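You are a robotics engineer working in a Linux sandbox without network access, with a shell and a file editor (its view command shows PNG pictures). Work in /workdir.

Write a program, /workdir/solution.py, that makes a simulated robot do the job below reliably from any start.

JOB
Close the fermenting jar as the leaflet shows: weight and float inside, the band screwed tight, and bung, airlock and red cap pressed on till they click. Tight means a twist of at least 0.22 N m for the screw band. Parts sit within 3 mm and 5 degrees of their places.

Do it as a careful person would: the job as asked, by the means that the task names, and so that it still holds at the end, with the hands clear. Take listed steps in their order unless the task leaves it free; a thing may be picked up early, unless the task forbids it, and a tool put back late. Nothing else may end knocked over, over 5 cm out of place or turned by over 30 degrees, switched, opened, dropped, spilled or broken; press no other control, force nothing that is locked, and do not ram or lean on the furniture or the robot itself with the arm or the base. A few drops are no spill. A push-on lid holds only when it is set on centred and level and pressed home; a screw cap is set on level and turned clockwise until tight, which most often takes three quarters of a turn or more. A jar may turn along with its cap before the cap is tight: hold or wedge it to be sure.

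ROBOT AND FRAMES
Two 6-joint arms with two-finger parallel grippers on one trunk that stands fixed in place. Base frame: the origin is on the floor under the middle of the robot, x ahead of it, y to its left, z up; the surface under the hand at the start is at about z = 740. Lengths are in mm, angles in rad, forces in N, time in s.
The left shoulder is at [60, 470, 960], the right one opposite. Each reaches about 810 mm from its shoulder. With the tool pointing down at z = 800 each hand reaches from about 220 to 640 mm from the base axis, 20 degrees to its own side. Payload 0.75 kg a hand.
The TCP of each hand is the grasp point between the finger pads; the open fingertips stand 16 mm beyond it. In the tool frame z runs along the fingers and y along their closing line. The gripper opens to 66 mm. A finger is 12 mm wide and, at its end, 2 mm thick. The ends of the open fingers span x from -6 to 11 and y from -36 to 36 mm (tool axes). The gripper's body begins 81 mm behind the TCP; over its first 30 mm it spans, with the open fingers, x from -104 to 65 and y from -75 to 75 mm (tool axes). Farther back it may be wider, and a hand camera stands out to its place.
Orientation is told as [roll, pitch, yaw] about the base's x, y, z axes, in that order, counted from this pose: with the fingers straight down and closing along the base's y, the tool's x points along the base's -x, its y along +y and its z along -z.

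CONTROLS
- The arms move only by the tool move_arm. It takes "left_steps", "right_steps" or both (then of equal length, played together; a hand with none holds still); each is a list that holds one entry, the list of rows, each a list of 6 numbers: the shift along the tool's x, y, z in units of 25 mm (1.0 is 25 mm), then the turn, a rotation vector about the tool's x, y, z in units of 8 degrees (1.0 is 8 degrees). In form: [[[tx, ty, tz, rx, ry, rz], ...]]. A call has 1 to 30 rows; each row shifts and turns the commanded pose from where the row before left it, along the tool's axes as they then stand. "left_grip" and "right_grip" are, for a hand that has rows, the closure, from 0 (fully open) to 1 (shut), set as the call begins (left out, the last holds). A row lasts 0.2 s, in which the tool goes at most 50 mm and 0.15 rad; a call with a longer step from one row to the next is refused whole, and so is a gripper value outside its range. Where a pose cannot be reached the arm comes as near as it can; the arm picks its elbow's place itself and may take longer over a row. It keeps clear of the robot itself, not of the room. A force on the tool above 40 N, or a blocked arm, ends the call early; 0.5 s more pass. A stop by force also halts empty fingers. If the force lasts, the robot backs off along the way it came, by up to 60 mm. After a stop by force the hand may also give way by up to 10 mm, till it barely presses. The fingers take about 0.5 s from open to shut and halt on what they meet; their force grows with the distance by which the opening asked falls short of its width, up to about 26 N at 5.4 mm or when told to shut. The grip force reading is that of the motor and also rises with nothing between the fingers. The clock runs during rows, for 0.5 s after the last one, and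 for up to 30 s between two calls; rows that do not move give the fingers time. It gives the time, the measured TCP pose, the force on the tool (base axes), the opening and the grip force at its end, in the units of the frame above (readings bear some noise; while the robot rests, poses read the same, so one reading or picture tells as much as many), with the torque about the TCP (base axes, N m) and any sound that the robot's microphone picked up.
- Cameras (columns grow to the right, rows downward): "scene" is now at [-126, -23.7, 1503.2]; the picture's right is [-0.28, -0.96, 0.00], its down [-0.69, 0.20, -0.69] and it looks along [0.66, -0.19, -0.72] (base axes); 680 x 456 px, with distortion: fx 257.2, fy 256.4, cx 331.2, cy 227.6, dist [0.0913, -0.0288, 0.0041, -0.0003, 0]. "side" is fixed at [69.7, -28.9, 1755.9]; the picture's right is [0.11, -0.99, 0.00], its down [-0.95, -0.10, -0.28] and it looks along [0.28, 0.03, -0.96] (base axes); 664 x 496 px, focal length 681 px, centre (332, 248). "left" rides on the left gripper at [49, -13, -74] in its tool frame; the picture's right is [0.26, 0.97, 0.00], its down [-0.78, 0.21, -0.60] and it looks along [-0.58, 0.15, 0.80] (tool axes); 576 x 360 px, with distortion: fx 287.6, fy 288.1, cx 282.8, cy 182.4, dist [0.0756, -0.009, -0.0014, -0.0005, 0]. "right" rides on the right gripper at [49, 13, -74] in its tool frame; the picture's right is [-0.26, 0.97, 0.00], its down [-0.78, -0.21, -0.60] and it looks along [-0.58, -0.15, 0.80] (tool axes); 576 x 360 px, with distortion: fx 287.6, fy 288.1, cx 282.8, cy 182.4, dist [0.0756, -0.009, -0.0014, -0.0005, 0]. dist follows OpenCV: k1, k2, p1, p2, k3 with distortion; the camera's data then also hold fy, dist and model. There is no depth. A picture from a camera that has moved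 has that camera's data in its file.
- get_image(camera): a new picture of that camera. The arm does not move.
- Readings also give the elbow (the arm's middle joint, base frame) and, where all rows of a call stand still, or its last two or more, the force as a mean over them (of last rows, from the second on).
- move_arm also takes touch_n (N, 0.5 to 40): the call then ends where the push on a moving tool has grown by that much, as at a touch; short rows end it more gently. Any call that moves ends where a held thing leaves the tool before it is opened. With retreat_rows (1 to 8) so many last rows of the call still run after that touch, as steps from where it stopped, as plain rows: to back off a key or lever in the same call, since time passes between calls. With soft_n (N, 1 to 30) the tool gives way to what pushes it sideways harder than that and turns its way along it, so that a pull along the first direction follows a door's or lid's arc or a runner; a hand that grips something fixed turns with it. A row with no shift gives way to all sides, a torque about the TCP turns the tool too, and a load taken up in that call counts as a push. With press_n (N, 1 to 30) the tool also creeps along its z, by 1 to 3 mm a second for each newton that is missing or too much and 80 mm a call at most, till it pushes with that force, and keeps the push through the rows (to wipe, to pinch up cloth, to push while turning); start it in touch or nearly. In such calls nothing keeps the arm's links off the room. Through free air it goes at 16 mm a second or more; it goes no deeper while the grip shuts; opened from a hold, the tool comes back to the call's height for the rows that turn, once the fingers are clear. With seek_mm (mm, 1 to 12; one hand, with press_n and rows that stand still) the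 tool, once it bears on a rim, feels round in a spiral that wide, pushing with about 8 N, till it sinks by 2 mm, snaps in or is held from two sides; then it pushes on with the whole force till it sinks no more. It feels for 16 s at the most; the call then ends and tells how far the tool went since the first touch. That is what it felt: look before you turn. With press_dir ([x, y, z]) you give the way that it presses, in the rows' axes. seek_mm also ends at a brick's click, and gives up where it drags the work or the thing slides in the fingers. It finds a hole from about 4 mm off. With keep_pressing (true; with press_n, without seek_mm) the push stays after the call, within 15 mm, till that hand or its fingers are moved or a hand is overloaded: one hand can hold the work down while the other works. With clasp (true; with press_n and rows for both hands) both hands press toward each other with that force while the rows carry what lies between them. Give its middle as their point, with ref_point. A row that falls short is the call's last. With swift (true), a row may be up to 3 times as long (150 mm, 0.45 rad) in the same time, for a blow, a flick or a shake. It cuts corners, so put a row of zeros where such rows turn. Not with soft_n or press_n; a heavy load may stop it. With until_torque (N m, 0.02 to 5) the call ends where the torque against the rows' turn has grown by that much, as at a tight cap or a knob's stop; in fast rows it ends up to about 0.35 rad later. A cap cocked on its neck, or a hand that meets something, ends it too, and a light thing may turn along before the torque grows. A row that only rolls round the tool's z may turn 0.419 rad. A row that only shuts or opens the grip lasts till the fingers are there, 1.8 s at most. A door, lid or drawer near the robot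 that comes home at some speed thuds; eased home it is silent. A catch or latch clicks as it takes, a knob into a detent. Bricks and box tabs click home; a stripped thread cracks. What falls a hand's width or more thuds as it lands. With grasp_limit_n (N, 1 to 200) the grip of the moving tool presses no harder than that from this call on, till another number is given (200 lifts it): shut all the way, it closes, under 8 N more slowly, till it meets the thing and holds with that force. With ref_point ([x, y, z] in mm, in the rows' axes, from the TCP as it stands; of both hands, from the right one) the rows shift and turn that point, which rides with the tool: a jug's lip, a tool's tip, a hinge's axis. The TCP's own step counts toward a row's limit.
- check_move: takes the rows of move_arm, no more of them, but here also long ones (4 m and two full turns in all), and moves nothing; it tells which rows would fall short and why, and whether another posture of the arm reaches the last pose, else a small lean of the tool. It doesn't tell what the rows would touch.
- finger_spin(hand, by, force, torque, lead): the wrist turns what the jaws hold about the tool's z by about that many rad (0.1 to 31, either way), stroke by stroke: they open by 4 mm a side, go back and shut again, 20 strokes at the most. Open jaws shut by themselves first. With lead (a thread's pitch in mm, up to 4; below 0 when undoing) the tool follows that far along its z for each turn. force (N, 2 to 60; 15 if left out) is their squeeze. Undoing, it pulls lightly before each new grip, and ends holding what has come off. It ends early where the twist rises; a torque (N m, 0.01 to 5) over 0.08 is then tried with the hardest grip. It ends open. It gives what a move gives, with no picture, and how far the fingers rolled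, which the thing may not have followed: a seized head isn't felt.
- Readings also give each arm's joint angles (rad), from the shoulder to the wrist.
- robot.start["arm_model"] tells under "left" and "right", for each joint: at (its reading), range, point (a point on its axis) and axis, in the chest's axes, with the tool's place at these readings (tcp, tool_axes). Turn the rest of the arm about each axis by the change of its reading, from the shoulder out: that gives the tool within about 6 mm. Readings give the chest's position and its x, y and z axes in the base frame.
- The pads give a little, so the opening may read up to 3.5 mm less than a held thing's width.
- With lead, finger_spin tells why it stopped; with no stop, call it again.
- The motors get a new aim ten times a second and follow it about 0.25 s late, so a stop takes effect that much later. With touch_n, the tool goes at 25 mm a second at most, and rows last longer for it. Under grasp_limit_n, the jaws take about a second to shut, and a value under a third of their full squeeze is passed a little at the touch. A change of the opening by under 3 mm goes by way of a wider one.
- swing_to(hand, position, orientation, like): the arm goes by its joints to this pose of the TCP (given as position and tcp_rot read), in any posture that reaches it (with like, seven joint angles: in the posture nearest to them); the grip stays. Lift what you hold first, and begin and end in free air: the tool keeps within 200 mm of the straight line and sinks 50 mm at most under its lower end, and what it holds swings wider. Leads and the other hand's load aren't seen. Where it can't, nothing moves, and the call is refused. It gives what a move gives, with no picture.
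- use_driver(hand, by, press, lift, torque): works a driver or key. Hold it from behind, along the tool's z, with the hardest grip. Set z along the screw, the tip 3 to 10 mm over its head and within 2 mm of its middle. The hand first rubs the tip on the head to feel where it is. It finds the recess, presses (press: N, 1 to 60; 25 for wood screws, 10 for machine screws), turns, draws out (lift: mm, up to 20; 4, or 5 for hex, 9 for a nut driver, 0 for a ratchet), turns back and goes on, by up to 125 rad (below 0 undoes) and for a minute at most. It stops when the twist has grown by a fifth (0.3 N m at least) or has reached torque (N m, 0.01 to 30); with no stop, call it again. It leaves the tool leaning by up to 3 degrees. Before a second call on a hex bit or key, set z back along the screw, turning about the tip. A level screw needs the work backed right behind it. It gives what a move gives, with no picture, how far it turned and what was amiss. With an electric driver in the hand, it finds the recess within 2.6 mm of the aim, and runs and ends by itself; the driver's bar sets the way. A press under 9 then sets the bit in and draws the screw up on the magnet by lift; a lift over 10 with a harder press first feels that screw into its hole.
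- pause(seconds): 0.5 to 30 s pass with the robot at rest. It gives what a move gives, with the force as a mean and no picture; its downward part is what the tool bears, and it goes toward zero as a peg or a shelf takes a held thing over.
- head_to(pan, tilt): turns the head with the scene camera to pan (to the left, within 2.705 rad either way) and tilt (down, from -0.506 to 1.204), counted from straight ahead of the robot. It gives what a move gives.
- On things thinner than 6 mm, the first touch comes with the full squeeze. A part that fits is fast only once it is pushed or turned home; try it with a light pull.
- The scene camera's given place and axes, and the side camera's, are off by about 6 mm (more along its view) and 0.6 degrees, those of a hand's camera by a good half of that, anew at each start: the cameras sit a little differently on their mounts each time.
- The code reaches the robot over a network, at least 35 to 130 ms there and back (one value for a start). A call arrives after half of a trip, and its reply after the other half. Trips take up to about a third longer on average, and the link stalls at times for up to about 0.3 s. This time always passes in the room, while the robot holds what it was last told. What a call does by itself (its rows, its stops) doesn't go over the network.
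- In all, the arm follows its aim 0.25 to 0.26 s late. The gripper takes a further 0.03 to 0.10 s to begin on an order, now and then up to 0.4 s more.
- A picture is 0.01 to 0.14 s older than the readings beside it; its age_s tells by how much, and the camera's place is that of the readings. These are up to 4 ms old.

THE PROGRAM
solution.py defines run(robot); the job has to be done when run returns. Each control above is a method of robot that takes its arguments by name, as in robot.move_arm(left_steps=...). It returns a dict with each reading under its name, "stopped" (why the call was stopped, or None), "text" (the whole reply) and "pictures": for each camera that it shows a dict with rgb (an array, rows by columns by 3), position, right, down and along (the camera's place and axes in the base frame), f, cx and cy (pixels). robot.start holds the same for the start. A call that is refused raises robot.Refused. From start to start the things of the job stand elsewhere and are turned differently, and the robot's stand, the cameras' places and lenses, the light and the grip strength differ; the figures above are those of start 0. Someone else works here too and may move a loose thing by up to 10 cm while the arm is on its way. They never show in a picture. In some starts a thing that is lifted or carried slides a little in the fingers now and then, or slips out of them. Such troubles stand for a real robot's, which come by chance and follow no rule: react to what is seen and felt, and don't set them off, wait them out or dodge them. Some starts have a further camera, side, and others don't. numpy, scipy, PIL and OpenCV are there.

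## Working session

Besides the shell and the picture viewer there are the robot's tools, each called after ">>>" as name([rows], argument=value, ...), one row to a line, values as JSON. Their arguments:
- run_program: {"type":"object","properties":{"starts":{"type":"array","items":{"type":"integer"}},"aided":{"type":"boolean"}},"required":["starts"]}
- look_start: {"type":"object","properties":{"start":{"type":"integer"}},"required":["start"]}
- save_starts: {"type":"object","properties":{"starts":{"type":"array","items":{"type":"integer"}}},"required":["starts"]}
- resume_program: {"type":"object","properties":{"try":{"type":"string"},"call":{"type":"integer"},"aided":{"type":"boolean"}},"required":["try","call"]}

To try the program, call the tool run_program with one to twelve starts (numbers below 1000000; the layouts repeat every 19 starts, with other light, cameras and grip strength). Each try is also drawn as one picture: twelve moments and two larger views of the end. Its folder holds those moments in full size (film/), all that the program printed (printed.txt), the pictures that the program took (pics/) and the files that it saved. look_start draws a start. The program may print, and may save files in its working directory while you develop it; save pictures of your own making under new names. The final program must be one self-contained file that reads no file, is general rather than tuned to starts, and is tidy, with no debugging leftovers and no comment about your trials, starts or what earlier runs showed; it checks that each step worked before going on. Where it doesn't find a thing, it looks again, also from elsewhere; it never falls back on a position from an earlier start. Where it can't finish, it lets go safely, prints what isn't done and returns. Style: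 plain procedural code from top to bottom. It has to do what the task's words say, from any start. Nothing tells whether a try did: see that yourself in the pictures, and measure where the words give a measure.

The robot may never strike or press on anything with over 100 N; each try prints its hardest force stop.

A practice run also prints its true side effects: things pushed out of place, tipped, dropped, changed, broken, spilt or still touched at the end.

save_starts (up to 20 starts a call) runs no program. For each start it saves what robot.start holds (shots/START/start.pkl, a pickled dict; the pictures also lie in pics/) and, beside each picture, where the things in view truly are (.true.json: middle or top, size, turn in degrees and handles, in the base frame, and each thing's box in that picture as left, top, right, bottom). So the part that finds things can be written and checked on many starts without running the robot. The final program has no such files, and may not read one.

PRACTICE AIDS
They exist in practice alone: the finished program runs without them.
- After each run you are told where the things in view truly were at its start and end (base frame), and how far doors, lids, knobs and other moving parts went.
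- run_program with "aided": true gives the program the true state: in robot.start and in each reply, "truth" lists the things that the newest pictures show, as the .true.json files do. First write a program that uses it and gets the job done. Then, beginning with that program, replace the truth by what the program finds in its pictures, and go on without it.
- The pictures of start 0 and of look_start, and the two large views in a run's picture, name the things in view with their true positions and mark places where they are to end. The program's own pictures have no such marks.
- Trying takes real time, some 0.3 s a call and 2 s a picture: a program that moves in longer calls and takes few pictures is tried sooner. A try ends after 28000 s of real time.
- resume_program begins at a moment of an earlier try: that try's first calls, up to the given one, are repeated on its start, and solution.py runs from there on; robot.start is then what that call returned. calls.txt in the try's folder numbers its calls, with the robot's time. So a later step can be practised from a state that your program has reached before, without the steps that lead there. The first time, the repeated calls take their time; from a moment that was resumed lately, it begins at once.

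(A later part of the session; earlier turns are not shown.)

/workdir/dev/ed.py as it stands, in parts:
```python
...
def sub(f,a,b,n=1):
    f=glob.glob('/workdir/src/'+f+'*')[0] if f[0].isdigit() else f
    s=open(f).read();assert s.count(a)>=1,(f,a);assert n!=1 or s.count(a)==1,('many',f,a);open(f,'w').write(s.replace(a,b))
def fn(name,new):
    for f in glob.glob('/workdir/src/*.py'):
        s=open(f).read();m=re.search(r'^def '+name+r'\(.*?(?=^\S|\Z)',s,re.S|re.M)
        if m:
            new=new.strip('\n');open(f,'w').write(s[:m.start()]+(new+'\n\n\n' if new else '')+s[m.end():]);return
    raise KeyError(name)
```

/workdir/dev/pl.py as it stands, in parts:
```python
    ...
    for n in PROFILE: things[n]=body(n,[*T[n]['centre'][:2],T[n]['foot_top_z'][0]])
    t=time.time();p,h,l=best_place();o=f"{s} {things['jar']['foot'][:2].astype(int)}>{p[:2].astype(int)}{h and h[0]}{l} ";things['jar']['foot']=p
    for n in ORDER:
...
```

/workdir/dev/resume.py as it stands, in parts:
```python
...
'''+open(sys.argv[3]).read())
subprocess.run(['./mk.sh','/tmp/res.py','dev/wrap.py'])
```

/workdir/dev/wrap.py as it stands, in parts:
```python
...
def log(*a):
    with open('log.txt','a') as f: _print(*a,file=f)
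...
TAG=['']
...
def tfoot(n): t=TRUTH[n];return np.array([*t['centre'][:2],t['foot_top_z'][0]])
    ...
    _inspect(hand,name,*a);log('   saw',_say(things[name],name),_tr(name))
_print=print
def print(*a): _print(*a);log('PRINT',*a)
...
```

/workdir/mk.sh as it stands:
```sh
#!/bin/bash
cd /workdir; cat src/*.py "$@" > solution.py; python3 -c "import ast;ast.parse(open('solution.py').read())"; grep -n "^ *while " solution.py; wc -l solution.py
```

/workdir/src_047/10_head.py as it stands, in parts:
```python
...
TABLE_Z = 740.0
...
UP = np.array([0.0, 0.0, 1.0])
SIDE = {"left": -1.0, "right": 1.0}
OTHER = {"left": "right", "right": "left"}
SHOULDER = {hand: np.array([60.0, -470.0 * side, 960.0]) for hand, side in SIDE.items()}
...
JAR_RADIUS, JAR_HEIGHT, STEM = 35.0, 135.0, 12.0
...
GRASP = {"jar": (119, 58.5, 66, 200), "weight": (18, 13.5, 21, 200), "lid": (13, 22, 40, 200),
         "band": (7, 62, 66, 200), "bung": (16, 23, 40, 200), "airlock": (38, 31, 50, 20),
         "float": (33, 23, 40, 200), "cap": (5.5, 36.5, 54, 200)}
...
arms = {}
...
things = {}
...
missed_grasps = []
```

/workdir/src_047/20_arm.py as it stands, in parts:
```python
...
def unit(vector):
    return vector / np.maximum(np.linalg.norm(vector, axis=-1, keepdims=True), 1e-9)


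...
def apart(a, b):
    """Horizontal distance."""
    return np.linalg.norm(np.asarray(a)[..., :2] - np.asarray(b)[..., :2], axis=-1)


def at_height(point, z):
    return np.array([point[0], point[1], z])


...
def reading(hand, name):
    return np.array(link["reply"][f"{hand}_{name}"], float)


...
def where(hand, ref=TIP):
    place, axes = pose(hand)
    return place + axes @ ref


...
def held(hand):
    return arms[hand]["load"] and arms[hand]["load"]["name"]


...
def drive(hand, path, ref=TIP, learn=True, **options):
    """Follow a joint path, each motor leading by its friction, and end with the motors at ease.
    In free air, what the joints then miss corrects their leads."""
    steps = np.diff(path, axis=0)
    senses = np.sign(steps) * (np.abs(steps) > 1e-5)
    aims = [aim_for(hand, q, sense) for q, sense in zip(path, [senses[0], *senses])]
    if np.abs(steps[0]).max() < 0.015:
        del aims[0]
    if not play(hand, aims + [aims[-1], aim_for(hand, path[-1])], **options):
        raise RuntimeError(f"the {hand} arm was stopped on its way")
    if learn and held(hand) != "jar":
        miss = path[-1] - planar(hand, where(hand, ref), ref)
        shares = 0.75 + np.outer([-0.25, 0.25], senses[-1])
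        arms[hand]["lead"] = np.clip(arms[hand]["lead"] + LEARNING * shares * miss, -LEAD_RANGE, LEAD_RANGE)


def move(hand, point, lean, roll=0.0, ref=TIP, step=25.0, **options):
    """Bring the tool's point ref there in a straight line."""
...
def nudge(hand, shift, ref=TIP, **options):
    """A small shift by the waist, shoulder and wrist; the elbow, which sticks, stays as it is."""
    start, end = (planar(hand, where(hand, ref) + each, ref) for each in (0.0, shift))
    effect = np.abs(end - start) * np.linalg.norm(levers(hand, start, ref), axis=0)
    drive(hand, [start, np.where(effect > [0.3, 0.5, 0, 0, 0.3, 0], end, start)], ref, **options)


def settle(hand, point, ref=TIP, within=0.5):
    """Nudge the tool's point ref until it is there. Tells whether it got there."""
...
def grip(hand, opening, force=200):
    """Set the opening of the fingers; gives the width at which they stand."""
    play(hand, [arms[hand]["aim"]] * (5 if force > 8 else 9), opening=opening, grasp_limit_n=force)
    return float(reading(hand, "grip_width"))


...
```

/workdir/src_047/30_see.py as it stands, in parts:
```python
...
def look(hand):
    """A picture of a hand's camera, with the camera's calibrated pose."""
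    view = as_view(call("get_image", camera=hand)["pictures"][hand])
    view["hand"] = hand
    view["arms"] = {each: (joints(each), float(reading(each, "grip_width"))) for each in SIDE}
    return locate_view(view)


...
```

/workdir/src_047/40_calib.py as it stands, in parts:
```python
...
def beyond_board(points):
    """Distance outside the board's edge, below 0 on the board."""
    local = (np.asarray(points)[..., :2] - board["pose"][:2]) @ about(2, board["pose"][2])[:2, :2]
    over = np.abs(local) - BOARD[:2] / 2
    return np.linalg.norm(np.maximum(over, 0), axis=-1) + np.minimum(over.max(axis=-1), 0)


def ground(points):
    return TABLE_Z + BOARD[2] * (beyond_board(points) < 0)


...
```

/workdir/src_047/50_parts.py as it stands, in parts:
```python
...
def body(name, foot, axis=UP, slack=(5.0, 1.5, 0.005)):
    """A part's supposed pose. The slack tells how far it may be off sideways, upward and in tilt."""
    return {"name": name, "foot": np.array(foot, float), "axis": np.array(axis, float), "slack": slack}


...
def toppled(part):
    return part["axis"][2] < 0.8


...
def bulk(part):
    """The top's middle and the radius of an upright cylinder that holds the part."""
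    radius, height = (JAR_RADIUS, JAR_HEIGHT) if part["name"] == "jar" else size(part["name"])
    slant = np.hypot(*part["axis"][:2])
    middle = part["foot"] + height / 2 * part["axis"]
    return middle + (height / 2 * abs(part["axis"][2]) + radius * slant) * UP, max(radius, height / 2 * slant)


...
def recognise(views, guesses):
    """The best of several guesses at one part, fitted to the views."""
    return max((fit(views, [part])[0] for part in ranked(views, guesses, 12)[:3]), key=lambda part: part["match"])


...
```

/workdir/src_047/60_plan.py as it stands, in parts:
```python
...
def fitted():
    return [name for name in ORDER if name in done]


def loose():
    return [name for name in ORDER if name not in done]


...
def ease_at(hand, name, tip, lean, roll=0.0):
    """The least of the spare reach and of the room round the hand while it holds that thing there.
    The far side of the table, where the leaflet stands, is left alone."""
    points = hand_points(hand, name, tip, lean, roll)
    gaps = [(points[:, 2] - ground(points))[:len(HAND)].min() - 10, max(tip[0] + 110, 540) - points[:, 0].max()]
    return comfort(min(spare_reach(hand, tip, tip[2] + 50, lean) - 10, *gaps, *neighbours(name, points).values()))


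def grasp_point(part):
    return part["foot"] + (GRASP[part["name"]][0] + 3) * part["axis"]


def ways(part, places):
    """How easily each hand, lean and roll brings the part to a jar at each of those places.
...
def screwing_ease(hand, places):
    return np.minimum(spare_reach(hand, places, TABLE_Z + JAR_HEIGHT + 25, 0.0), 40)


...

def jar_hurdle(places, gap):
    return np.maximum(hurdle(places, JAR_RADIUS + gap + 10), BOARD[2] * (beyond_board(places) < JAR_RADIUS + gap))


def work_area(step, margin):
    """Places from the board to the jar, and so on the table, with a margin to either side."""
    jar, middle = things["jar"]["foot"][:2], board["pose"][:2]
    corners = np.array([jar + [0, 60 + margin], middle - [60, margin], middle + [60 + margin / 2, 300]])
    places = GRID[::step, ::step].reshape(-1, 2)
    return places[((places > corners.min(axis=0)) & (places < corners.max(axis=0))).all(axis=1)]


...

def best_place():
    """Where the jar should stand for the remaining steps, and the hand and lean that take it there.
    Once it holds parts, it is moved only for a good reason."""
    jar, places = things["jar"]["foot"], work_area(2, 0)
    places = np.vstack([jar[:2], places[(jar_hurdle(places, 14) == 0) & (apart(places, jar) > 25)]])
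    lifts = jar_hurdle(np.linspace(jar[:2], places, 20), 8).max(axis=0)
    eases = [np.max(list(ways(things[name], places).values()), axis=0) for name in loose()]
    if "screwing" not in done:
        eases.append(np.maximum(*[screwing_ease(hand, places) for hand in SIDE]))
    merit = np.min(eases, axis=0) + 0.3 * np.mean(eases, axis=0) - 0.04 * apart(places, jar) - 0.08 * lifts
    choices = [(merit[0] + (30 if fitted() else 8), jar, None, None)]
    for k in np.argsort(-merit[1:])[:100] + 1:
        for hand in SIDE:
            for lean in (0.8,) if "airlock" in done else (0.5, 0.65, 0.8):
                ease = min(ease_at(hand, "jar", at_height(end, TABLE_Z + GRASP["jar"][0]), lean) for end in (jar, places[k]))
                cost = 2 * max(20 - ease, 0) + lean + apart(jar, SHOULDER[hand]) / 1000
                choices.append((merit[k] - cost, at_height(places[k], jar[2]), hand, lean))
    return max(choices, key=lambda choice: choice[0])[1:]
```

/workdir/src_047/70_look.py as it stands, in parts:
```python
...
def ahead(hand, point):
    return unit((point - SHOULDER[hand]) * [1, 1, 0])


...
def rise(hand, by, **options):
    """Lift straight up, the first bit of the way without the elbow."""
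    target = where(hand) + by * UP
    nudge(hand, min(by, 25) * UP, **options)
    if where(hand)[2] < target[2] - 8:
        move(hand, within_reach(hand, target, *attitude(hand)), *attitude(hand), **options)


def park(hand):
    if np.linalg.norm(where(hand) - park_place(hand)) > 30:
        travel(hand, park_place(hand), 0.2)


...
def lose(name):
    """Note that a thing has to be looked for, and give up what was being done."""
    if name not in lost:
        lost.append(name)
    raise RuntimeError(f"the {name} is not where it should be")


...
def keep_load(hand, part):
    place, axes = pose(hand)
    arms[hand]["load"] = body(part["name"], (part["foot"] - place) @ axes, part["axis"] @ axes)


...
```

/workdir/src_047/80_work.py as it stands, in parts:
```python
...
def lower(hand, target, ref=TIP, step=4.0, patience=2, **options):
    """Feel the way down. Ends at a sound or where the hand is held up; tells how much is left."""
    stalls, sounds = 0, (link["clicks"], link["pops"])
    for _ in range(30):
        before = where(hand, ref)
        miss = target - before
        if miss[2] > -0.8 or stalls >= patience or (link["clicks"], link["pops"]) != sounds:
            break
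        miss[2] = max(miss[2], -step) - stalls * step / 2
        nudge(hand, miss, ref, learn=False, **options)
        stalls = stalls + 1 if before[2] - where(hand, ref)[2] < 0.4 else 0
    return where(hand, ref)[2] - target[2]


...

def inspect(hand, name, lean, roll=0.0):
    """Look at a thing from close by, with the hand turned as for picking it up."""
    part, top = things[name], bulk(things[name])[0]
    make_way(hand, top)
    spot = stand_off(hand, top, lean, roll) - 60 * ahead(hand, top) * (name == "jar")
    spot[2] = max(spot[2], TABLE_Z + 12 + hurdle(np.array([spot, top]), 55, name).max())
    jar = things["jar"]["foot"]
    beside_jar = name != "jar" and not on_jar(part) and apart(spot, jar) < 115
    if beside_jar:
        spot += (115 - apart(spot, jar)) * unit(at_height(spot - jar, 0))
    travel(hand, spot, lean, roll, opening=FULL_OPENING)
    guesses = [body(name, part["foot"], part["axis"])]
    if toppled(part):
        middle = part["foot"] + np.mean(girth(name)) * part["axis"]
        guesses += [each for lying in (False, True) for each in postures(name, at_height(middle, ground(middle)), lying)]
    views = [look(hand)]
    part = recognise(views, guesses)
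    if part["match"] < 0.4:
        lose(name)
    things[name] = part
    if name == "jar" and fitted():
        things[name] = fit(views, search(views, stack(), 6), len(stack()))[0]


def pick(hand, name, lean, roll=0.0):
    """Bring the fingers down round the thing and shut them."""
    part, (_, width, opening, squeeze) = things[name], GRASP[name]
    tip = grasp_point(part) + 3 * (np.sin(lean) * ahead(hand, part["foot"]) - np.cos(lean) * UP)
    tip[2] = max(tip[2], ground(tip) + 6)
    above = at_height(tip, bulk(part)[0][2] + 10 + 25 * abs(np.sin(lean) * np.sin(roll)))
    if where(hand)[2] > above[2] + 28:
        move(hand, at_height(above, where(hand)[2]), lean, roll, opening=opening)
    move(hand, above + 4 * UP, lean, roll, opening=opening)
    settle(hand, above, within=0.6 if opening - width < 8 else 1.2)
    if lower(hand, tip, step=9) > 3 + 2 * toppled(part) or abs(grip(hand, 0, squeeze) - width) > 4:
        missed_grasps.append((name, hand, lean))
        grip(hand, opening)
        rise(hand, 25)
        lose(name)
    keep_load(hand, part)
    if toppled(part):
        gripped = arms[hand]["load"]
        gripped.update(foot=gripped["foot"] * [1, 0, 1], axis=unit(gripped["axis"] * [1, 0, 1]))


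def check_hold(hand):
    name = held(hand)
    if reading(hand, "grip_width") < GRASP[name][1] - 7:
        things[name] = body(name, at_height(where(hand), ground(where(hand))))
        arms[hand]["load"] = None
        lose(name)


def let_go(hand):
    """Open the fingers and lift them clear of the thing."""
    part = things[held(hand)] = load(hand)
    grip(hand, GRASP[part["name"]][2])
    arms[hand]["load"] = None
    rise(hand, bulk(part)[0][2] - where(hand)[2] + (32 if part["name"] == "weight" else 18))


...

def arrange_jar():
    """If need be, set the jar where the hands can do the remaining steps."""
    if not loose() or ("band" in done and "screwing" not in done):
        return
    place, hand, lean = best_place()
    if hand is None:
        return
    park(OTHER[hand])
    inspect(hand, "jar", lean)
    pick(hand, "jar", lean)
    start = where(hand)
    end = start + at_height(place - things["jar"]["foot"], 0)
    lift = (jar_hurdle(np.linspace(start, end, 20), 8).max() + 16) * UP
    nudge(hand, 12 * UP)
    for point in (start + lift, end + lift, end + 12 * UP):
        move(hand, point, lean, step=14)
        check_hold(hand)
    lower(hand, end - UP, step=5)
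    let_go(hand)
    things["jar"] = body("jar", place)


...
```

View /workdir/v/a.png

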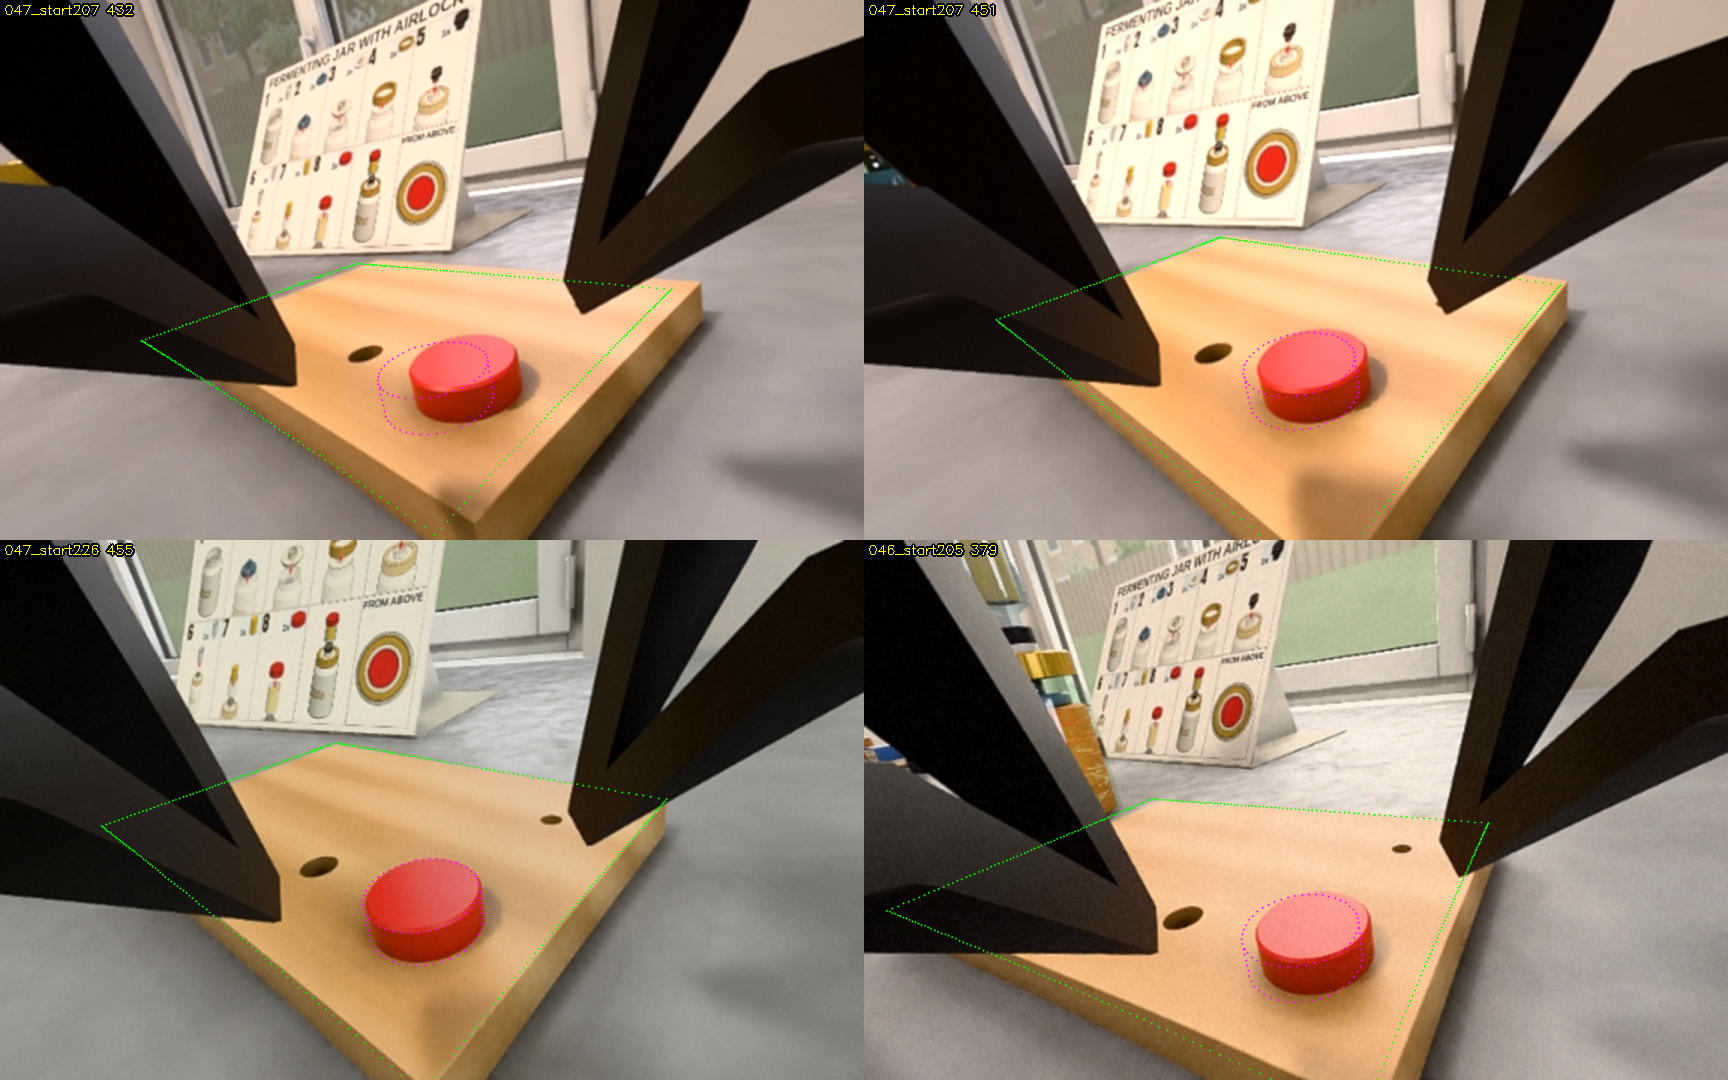

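```bash
cd /workdir && grep -l "left the tool" runs/0[34]*/log.txt; grep -c "shifted in the fingers" runs/04[2-7]*/log.txt | grep -v ":0"; cat dev/ed.py; cat dev/pl.py; cat > /tmp/e.py <<'E'
exec(open('dev/ed.py').read())
sub('80',"miss[2] = max(miss[2], -step) - stalls * step / 2","miss[2] = max(miss[2], -step) + stalls * max(miss[2], -step / 2)")
fn('pick','''def pick(hand, name, lean, roll=0.0):
    """Bring the fingers over the thing, take a last look at it, go down round it and shut them."""
    part, (_, width, opening, squeeze) = things[name], GRASP[name]
    beyond = 6 * np.sin(lean) * ahead(hand, part["foot"]) - 3 * np.cos(lean) * UP
    above = at_height(grasp_point(part) + beyond, bulk(part)[0][2] + 10 + 25 * abs(np.sin(lean) * np.sin(roll)))
    if where(hand)[2] > above[2] + 28:
        move(hand, at_height(above, where(hand)[2]), lean, roll, opening=opening)
    move(hand, above + 4 * UP, lean, roll, opening=opening)
    if name != "jar":
        settle(hand, above, within=1.5)
        part = measure([look(hand)], [part])
    tip = grasp_point(part) + beyond
    tip[2] = max(tip[2], ground(tip) + 6)
    settle(hand, at_height(tip, above[2]), within=0.6 if opening - width < 8 else 1.2)
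    if lower(hand, tip, step=9) > 3 + 2 * toppled(part) or abs(grip(hand, 0, squeeze) - width) > 4:
        missed_grasps.append((name, hand, lean))
        grip(hand, opening)
        rise(hand, 25)
        lose(name)
    keep_load(hand, part)
    if toppled(part):
        gripped = arms[hand]["load"]
        gripped.update(foot=gripped["foot"] * [1, 0, 1], axis=unit(gripped["axis"] * [1, 0, 1]))
''')
sub('80','''    part = recognise(views, guesses)
    if part["match"] < 0.4:
        lose(name)
    things[name] = part
    if name == "jar" and fitted():''','''    measure(views, guesses)
    if name == "jar" and fitted():''')
sub('80','''def inspect(hand''','''def measure(views, guesses):
    """Note where a thing is, from guesses that are nearly right."""
    part = recognise(views, guesses)
    if part["match"] < 0.35:
        lose(part["name"])
    things[part["name"]] = part
    return part


def inspect(hand''')
fn('check_hold','''def check_hold(hand):
    name = held(hand)
    if name and reading(hand, "grip_width") < GRASP[name][1] - 7:
        things[name] = body(name, at_height(where(hand), ground(where(hand))))
        arms[hand]["load"] = None
        lose(name)
''')
sub('20','''        raise RuntimeError(f"the {hand} arm was stopped on its way")''','''        check_hold(hand)
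        raise RuntimeError(f"the {hand} arm was stopped on its way")''')
fn('arrange_jar','''def arrange_jar():
    """If need be, carry the jar, just clear of the table, to where the hands can do the remaining steps."""
    if not loose() or ("band" in done and "screwing" not in done):
        return
    route, hand, lean = best_place()
    if hand is None:
        return
    park(OTHER[hand])
    inspect(hand, "jar", lean)
    pick(hand, "jar", lean)
    hold = at_height(where(hand) - things["jar"]["foot"], where(hand)[2])
    nudge(hand, 12 * UP)
    for place in route:
        check_hold(hand)
        move(hand, hold + at_height(place, 12), lean, step=14)
    lower(hand, hold + at_height(route[-1], -1), step=5)
    let_go(hand)
    things["jar"] = body("jar", at_height(route[-1], TABLE_Z))
''')
fn('jar_hurdle','''def jar_room(places):
    """The gap between a jar at those places and the board or the nearest loose part."""
    gaps = [apart(places, top) - radius for top, radius in (bulk(things[name]) for name in loose())]
    return np.min([beyond_board(places), *gaps], axis=0) - JAR_RADIUS


def detours(jar, places):
    """For each place, the bend by way of which the jar gets there round the things, and that way's length."""
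    bends = (jar + places) / 2 + np.multiply.outer([0, 30, -30, 60, -60, 90, -90], unit(places - jar)[:, ::-1] * [1, -1])
    gaps = jar_room(np.vstack([np.linspace(jar, bends, 10), np.linspace(bends, places, 10)])).min(axis=0)
    free = (gaps > min(jar_room(jar) - 2, 16)) & (bends[..., 0] >= places[:, 0].min())
    lengths = np.where(free, 2 * apart(bends, jar), np.inf)
    return bends[lengths.argmin(axis=0), np.arange(len(places))], lengths.min(axis=0)
''')
fn('best_place','''def best_place():
    """The route to where the jar should stand for the remaining steps, and the hand and lean that take it there.
    Once it holds parts, it is moved only for a good reason."""
    jar, places = things["jar"]["foot"][:2], work_area(2, 0)
    places = np.vstack([jar, places[(jar_room(places) > 18) & (apart(places, jar) > 25)]])
    bends, lengths = detours(jar, places)
    eases = [np.max(list(ways(things[name], places).values()), axis=0) for name in loose()]
    if "screwing" not in done:
        eases.append(np.maximum(*[screwing_ease(hand, places) for hand in SIDE]))
    merit = np.min(eases, axis=0) + 0.3 * np.mean(eases, axis=0) - 0.04 * lengths
    choices = [(merit[0] + (30 if fitted() else 8), [], None, None)]
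    for k in np.argsort(-merit[1:])[:100] + 1:
        route = [bends[k], places[k]]
        for hand in SIDE:
            for lean in (0.8,) if "airlock" in done else (0.5, 0.65, 0.8):
                ease = min(ease_at(hand, "jar", at_height(each, TABLE_Z + GRASP["jar"][0]), lean) for each in [jar, *route])
                cost = 2 * max(20 - ease, 0) + lean + apart(jar, SHOULDER[hand]) / 1000
                choices.append((merit[k] - cost, route, hand, lean))
    return max(choices, key=lambda choice: choice[0])[1:]
''')
E
python3 dev/pl.py > /tmp/pl_old.txt; python3 /tmp/e.py; cat /tmp/pl_old.txt | cut -c1-220
```

```text
runs/047_start214/log.txt
runs/045_start0/log.txt:2
runs/047_start226/log.txt:1
import re,glob
def sub(f,a,b,n=1):
    f=glob.glob('/workdir/src/'+f+'*')[0] if f[0].isdigit() else f
    s=open(f).read();assert s.count(a)>=1,(f,a);assert n!=1 or s.count(a)==1,('many',f,a);open(f,'w').write(s.replace(a,b))
def fn(name,new):
    for f in glob.glob('/workdir/src/*.py'):
        s=open(f).read();m=re.search(r'^def '+name+r'\(.*?(?=^\S|\Z)',s,re.S|re.M)
        if m:
            new=new.strip('\n');open(f,'w').write(s[:m.start()]+(new+'\n\n\n' if new else '')+s[m.end():]);return
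    raise KeyError(name)
# planner on all layouts: python3 dev/pl.py [srcdir]
import sys,glob,json,time,numpy as np
exec(open('dev/dry.py').read().split("STUB=")[0])
for f in sorted(glob.glob((sys.argv[1] if len(sys.argv)>1 else 'src')+'/*.py')): exec(compile(open(f).read(),f,'exec'))
for h in SIDE: arms[h]=dict(mount=dict(place=np.array([49,0,-74.])))
for s in range(19):
    T=layout(s);done.clear();board['pose']=np.array([*T['board']['centre'][:2],np.radians(T['board']['yaw'])])
    for n in PROFILE: things[n]=body(n,[*T[n]['centre'][:2],T[n]['foot_top_z'][0]])
    t=time.time();p,h,l=best_place();o=f"{s} {things['jar']['foot'][:2].astype(int)}>{p[:2].astype(int)}{h and h[0]}{l} ";things['jar']['foot']=p
    for n in ORDER:
        h,l,r=best_way(n);o+=f"{n[:2]} {h[0]}{l}"
        if 'neighbours' in globals():
            P=hand_points(h,n,grasp_point(things[n]),l,r);g=neighbours(n,P);g['jar']=room(P,p,35,stack_top(fitted()));g['reach']=spare_reach(h,things[n]['foot'],grasp_point(things[n])[2]+50,l);k=min(g,key=g.get)
            if g[k]<15: o+=f"({k[:2]}{g[k]:.0f})"
            if in_the_way(n): o+='BLOCK'
            if apart(stand_off(h,things[n]['foot'],l),p)<115: o+='J%.0f'%apart(stand_off(h,things[n]['foot'],l),p)
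        o+=' ';done.append(n)
    print(o,'%.1fs'%(time.time()-t))
0 [335 107]>[308  84]l0.5 we r0.35 li r0.5 ba l0.5(fl12) bu r0.5 ai l0.5 fl r0.5 ca r0.5  0.7s
1 [531 176]>[316 164]l0.5 we l0.25 li l0.5 ba l0.5(fl11) bu r0.7 ai l0.5 fl l0.5 ca l0.8  0.8s
2 [481  71]>[428  76]l0.5 we l0.25 li r0.6 ba r0.5(fl6) bu r0.6 ai l0.6 fl l0.5 ca r0.7  0.7s
3 [375 161]>[348 116]l0.5 we l0.35 li l0.6 ba r0.5(fl6) bu l0.5 ai r0.6 fl l0.7 ca r0.7  0.8s
4 [337  65]>[337  65]NoneNone we r0.35(fl14) li r0.5 ba r0.4 bu r0.5 ai r0.7 fl r0.5 ca r0.4  0.8s
5 [434 244]>[396  60]l0.5 we r0.45 li r0.5 ba r0.5(fl6) bu r0.5 ai l0.9J110 fl r0.6 ca r0.6  0.8s
6 [432  89]>[388  68]l0.5 we l0.45 li r0.5 ba r0.5(fl8) bu r0.5 ai r0.8 fl r0.6 ca r0.5  0.8s
7 [467 195]>[332 188]l0.5 we l0.15 li l0.3 ba l0.4 bu l0.5 ai r0.9 fl l0.5 ca l0.6  0.8s
8 [403 103]>[403 103]NoneNone we l0.25 li r0.6 ba l0.5 bu r0.7 ai r0.7 fl l0.5 ca l0.8  0.7s
9 [357  11]>[357  11]NoneNone we r0.25 li r0.5 ba r0.4(fl11) bu r0.4(fl12) ai r0.5 fl r0.5 ca r0.5  0.7s
10 [479 200]>[388  92]l0.5 we l0.25 li r0.6 ba l0.5(fl12) bu r0.5(ai12) ai r0.6 fl l0.5 ca r0.7  0.9s
11 [396 228]>[324 100]l0.5 we l0.45 li r0.5 ba r0.4(fl14) bu r0.5 ai r0.5 fl r0.6 ca r0.6  0.8s
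12 [440  88]>[440  88]NoneNone we l0.25 li l0.5 ba r0.6(fl5) bu r0.7 ai r0.7 fl l0.6 ca r0.8  0.7s
13 [395 173]>[324 124]l0.5 we l0.15 li l0.5 ba r0.5(fl13) bu l0.5 ai r0.6 fl l0.5 ca r0.7  0.7s
14 [377  96]>[340 108]l0.5 we l0.45 li r0.5 ba r0.5(fl6) bu r0.5 ai r0.6 fl r0.7 ca r0.6  0.7s
15 [415 115]>[396  84]l0.5 we l0.25 li r0.5 ba r0.5(fl7) bu l0.5 ai r0.6 fl l0.5 ca r0.6  0.7s
16 [495  36]>[356  92]l0.5 we r0.45 li r0.5 ba l0.5(fl12) bu r0.5 ai r0.5 fl l0.5 ca r0.6  0.9s
17 [408 171]>[332 116]l0.5 we l0.15 li r0.5 ba r0.5(fl13) bu r0.4(ai-5)BLOCK ai r0.8(fl13)J110 fl l0.5 ca r0.7  0.7s
18 [534 166]>[420  60]l0.5 we r0.45 li r0.5 ba r0.5(fl15) bu l0.8J111 ai r0.6 fl r0.7 ca r0.6  0.8s
```

```bash
cd /workdir && python3 - <<'E'
exec(open('dev/ed.py').read())
sub('dev/pl.py',"p,h,l=best_place();o=f\"{s} {things['jar']['foot'][:2].astype(int)}>","p,h,l=best_place();b=p[0] if p else things['jar']['foot'];p=at_height(p[1],740) if p else b;o=f\"{s} {things['jar']['foot'][:2].astype(int)}~{apart(b,(p+things['jar']['foot'])/2):.0f}>")
E
python3 dev/pl.py | cut -c1-200
```

```text
0 [335 107]~0>[308  84]l0.5 we r0.35 li r0.5 ba l0.5(fl12) bu r0.5 ai l0.5 fl r0.5 ca r0.5  0.9s
1 [531 176]~30>[316 164]l0.5 we l0.25 li l0.5 ba l0.5(fl11) bu r0.7 ai l0.5 fl l0.5 ca l0.8  1.0s
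2 [481  71]~0>[428  76]l0.5 we l0.25 li r0.6 ba r0.5(fl6) bu r0.6 ai l0.6 fl l0.5 ca r0.7  0.9s
3 [375 161]~0>[348 116]l0.5 we l0.35 li l0.6 ba r0.5(fl6) bu l0.5 ai r0.6 fl l0.7 ca r0.7  1.0s
4 [337  65]~0>[337  65]NoneNone we r0.35(fl14) li r0.5 ba r0.4 bu r0.5 ai r0.7 fl r0.5 ca r0.4  1.0s
5 [434 244]~30>[348  60]l0.5 we r0.35 li r0.5 ba r0.3(fl12) bu r0.6 ai l0.5(ja11) fl r0.5 ca r0.5  1.0s
6 [432  89]~0>[388  68]l0.5 we l0.45 li r0.5 ba r0.5(fl8) bu r0.5 ai r0.8 fl r0.6 ca r0.5  1.0s
7 [467 195]~0>[332 188]l0.5 we l0.15 li l0.3 ba l0.4 bu l0.5 ai r0.9 fl l0.5 ca l0.6  1.0s
8 [403 103]~0>[403 103]NoneNone we l0.25 li r0.6 ba l0.5 bu r0.7 ai r0.7 fl l0.5 ca l0.8  1.0s
9 [357  11]~0>[357  11]NoneNone we r0.25 li r0.5 ba r0.4(fl11) bu r0.4(fl12) ai r0.5 fl r0.5 ca r0.5  1.0s
10 [479 200]~0>[388  92]l0.5 we l0.25 li r0.6 ba l0.5(fl12) bu r0.5(ai12) ai r0.6 fl l0.5 ca r0.7  1.1s
11 [396 228]~0>[324 100]l0.5 we l0.45 li r0.5 ba r0.4(fl14) bu r0.5 ai r0.5 fl r0.6 ca r0.6  1.0s
12 [440  88]~0>[440  88]NoneNone we l0.25 li l0.5 ba r0.6(fl5) bu r0.7 ai r0.7 fl l0.6 ca r0.8  1.0s
13 [395 173]~0>[324 124]l0.5 we l0.15 li l0.5 ba r0.5(fl13) bu l0.5 ai r0.6 fl l0.5 ca r0.7  1.0s
14 [377  96]~0>[340 108]l0.5 we l0.45 li r0.5 ba r0.5(fl6) bu r0.5 ai r0.6 fl r0.7 ca r0.6  1.0s
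15 [415 115]~0>[396  84]l0.5 we l0.25 li r0.5 ba r0.5(fl7) bu l0.5 ai r0.6 fl l0.5 ca r0.6  1.0s
16 [495  36]~30>[364  84]l0.5 we r0.45 li r0.5 ba l0.5(fl12) bu r0.5 ai r0.5 fl l0.5 ca r0.6  1.1s
17 [408 171]~0>[332 116]l0.5 we l0.15 li r0.5 ba r0.5(fl13) bu r0.4(ai-5)BLOCK ai r0.8(fl13)J110 fl l0.5 ca r0.7  0.9s
18 [534 166]~0>[412  60]l0.5 we r0.45 li r0.5 ba r0.5(fl15) bu l0.8J107 ai r0.6 fl r0.7 ca r0.6  0.9s
```

```bash
cd /workdir && python3 - <<'E'
exec(open('dev/ed.py').read())
sub('60','''    """For each place, the bend by way of which the jar gets there round the things, and that way's length."""''','''    """For each place, the bend by way of which the jar gets there round the things, and that way's length.
    A narrow way counts as longer."""''')
sub('60',"np.where(free, 2 * apart(bends, jar), np.inf)","np.where(free, 2 * apart(bends, jar) + 4 * np.maximum(28 - gaps, 0), np.inf)")
sub('dev/wrap.py',"_print=print","""_measure=measure
def measure(views,guesses):
    p=_measure(views,guesses)
    if TAG[-1].startswith('pick'):
        a=ahead(views[0]['hand'],p['foot']);d=p['foot']-guesses[0]['foot'];log('   again',p['name'],np.array([d@a,d@np.cross(UP,a),d[2]]),'m %.2f'%p['match'],'err',p['foot']-tfoot(p['name']) if p['name'] in TRUTH else '')
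    return p
_print=print""")
E
cat dev/dry.py | sed -n 1,70p; ./mk.sh dev/wrap.py && timeout 500 python3 dev/dry.py 1 5 17 2>&1 | tail; grep -n -E "PRINT|Trace|Error|END" /tmp/dry/log.txt | head
```

```text
# python3 dev/dry.py S... : dry run of solution.py (with the dev wrapper) on an ideal robot with stubbed vision
import sys,os,glob,json,pickle,traceback,numpy as np
def layout(s):
    T={}
    for f in glob.glob(f'/workdir/shots/{s}/pics/*.true.json')+glob.glob(f'/workdir/shots/{s}/*.true.json'):
        j=json.load(open(f));j=j['things'] if isinstance(j,dict) else j
        for t in j:
            if t['name'].split()[0] in('fermenting','pickling','airlock','screw','rubber'): T[t['name'].split()[-1]]=t
    return T
STUB='''
look=lambda h:{"place":np.zeros(3),"drift":np.zeros(3)}
search=lambda v,p,*a,**k:[dict(x,score=x["axis"]@(things[x["name"]]["axis"] if not any(held(h) for h in SIDE) else UP)) for x in p]
fit=lambda v,p,*a,**k:[dict(x,match=1) for x in p]
def get_bearings():
    board['pose']=np.array([*T['board']['centre'][:2],np.radians(T['board']['yaw'])])
    for n in PROFILE: things[n]=body(n,[*T[n]['centre'][:2],T[n]['foot_top_z'][0]])
    if 'lost' in globals(): lost.clear()
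    exec(os.environ.get('SETUP',''))
def find(views,name,*a,**k): return things[name]
_lo=lower
def lower(h,t,ref=TIP,**k): return _lo(h,t,ref,**k)+4*(ref is ON_AXIS)
'''
class Fake:
    class Refused(Exception): pass
    def __init__(s,G,st):
        s.G=G;s.q={h:G['inverse'](h,G['park_place'](h),.2) for h in G['SIDE']};s.w={h:66. for h in s.q};s.n=0;s.t=0;s.start=s.rep(pictures=st['pictures']);s.snapped=set()
    def rep(s,**k):
        r=dict(stopped=None,clock=s.t,text='',**k);G=s.G
        for h in s.q: r.update({h+'_position':G['forward'](h,s.q[h])[0],h+'_joint angles':np.insert(s.q[h],2,0),h+'_grip_width':s.w[h],h+'_wrist_torque':[0,0,.7*(s.q[h][5]*G['SIDE'][h]>-.3)],h+'_wrist_force':[0,0,0],h+'_finger_force':0})
        return r
    def head_to(s,**k): return s.rep()
    def pause(s,**k): return s.rep()
    def swing_to(s,hand,like,**k): a=np.delete(like,2);s.q[hand]=2*a-s.G['aim_for'](hand,a);return s.rep()
    def move_arm(s,**k):
        G=s.G;s.n+=1;h='left' if 'left_steps' in k else 'right';a=G['arms'][h]['aim'];q=a.copy()
        for _ in range(3): q=q+a-G['aim_for'](h,q)
        s.q[h]=q;s.t+=.6+.2*len(k[h+'_steps'][0]);assert np.isfinite(k[h+'_steps']).all()
        st=[f.name for f in traceback.extract_stack()]
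        if h+'_grip' in k:
            s.w[h]=66*(1-k[h+'_grip'])
            if s.w[h]==0:
                f=sys._getframe()
                for _ in range(20):
                    if 'name' in f.f_locals and f.f_locals['name'] in G['GRASP']: s.w[h]=G['GRASP'][f.f_locals['name']][1];break
                    f=f.f_back or f
        return s.rep(heard='snap' if ('press_bung' in st and 'lower' in st) or ('press_top' in st and not {'move','nudge'}&set(st)) else None)
src=open('/workdir/solution.py').read();os.makedirs('/tmp/dry',exist_ok=True);os.chdir('/tmp/dry')
a,m,b=src.partition('# ======================= dev wrapper')
for s in map(int,sys.argv[1:]):
    if os.path.exists('log.txt'): os.remove('log.txt')
    G=dict(T=layout(s),os=os);exec(compile(a,'solution.py','exec'),G);exec(STUB,G);exec(m+b,G)
    r=Fake(G,pickle.load(open(f'/workdir/shots/{s}/start.pkl','rb')));G['run'](r);print(s,G['done'][-1:],r.n,int(r.t))
    if m:
        L=open('log.txt').read()
        if 'Traceback' in L: print(L[L.index('Traceback'):][-1200:])
1652 solution.py
    pick(hand, name, lean, roll)
    ~~~~^^^^^^^^^^^^^^^^^^^^^^^^
  File "<string>", line 46, in g
  File "solution.py", line 1193, in pick
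    part = measure([look(hand)], [part])
  File "<string>", line 76, in measure
KeyError: 'hand'

END 36 real 1

41:Traceback (most recent call last):
65:KeyError: 'hand'
67:END 36 real 1
```

```bash
cd /workdir && sed -i 's/look=lambda h:{"place"/look=lambda h:{"hand":h,"place"/' dev/dry.py && timeout 500 python3 dev/dry.py 1 5 17 2>&1 | tail; grep -n -E "PRINT|Trace|Error|END" /tmp/dry/log.txt | head
```

```text
1 ['cap'] 229 401
5 ['cap'] 225 374
17 ['cap'] 259 429
482:END 430 real 4
```

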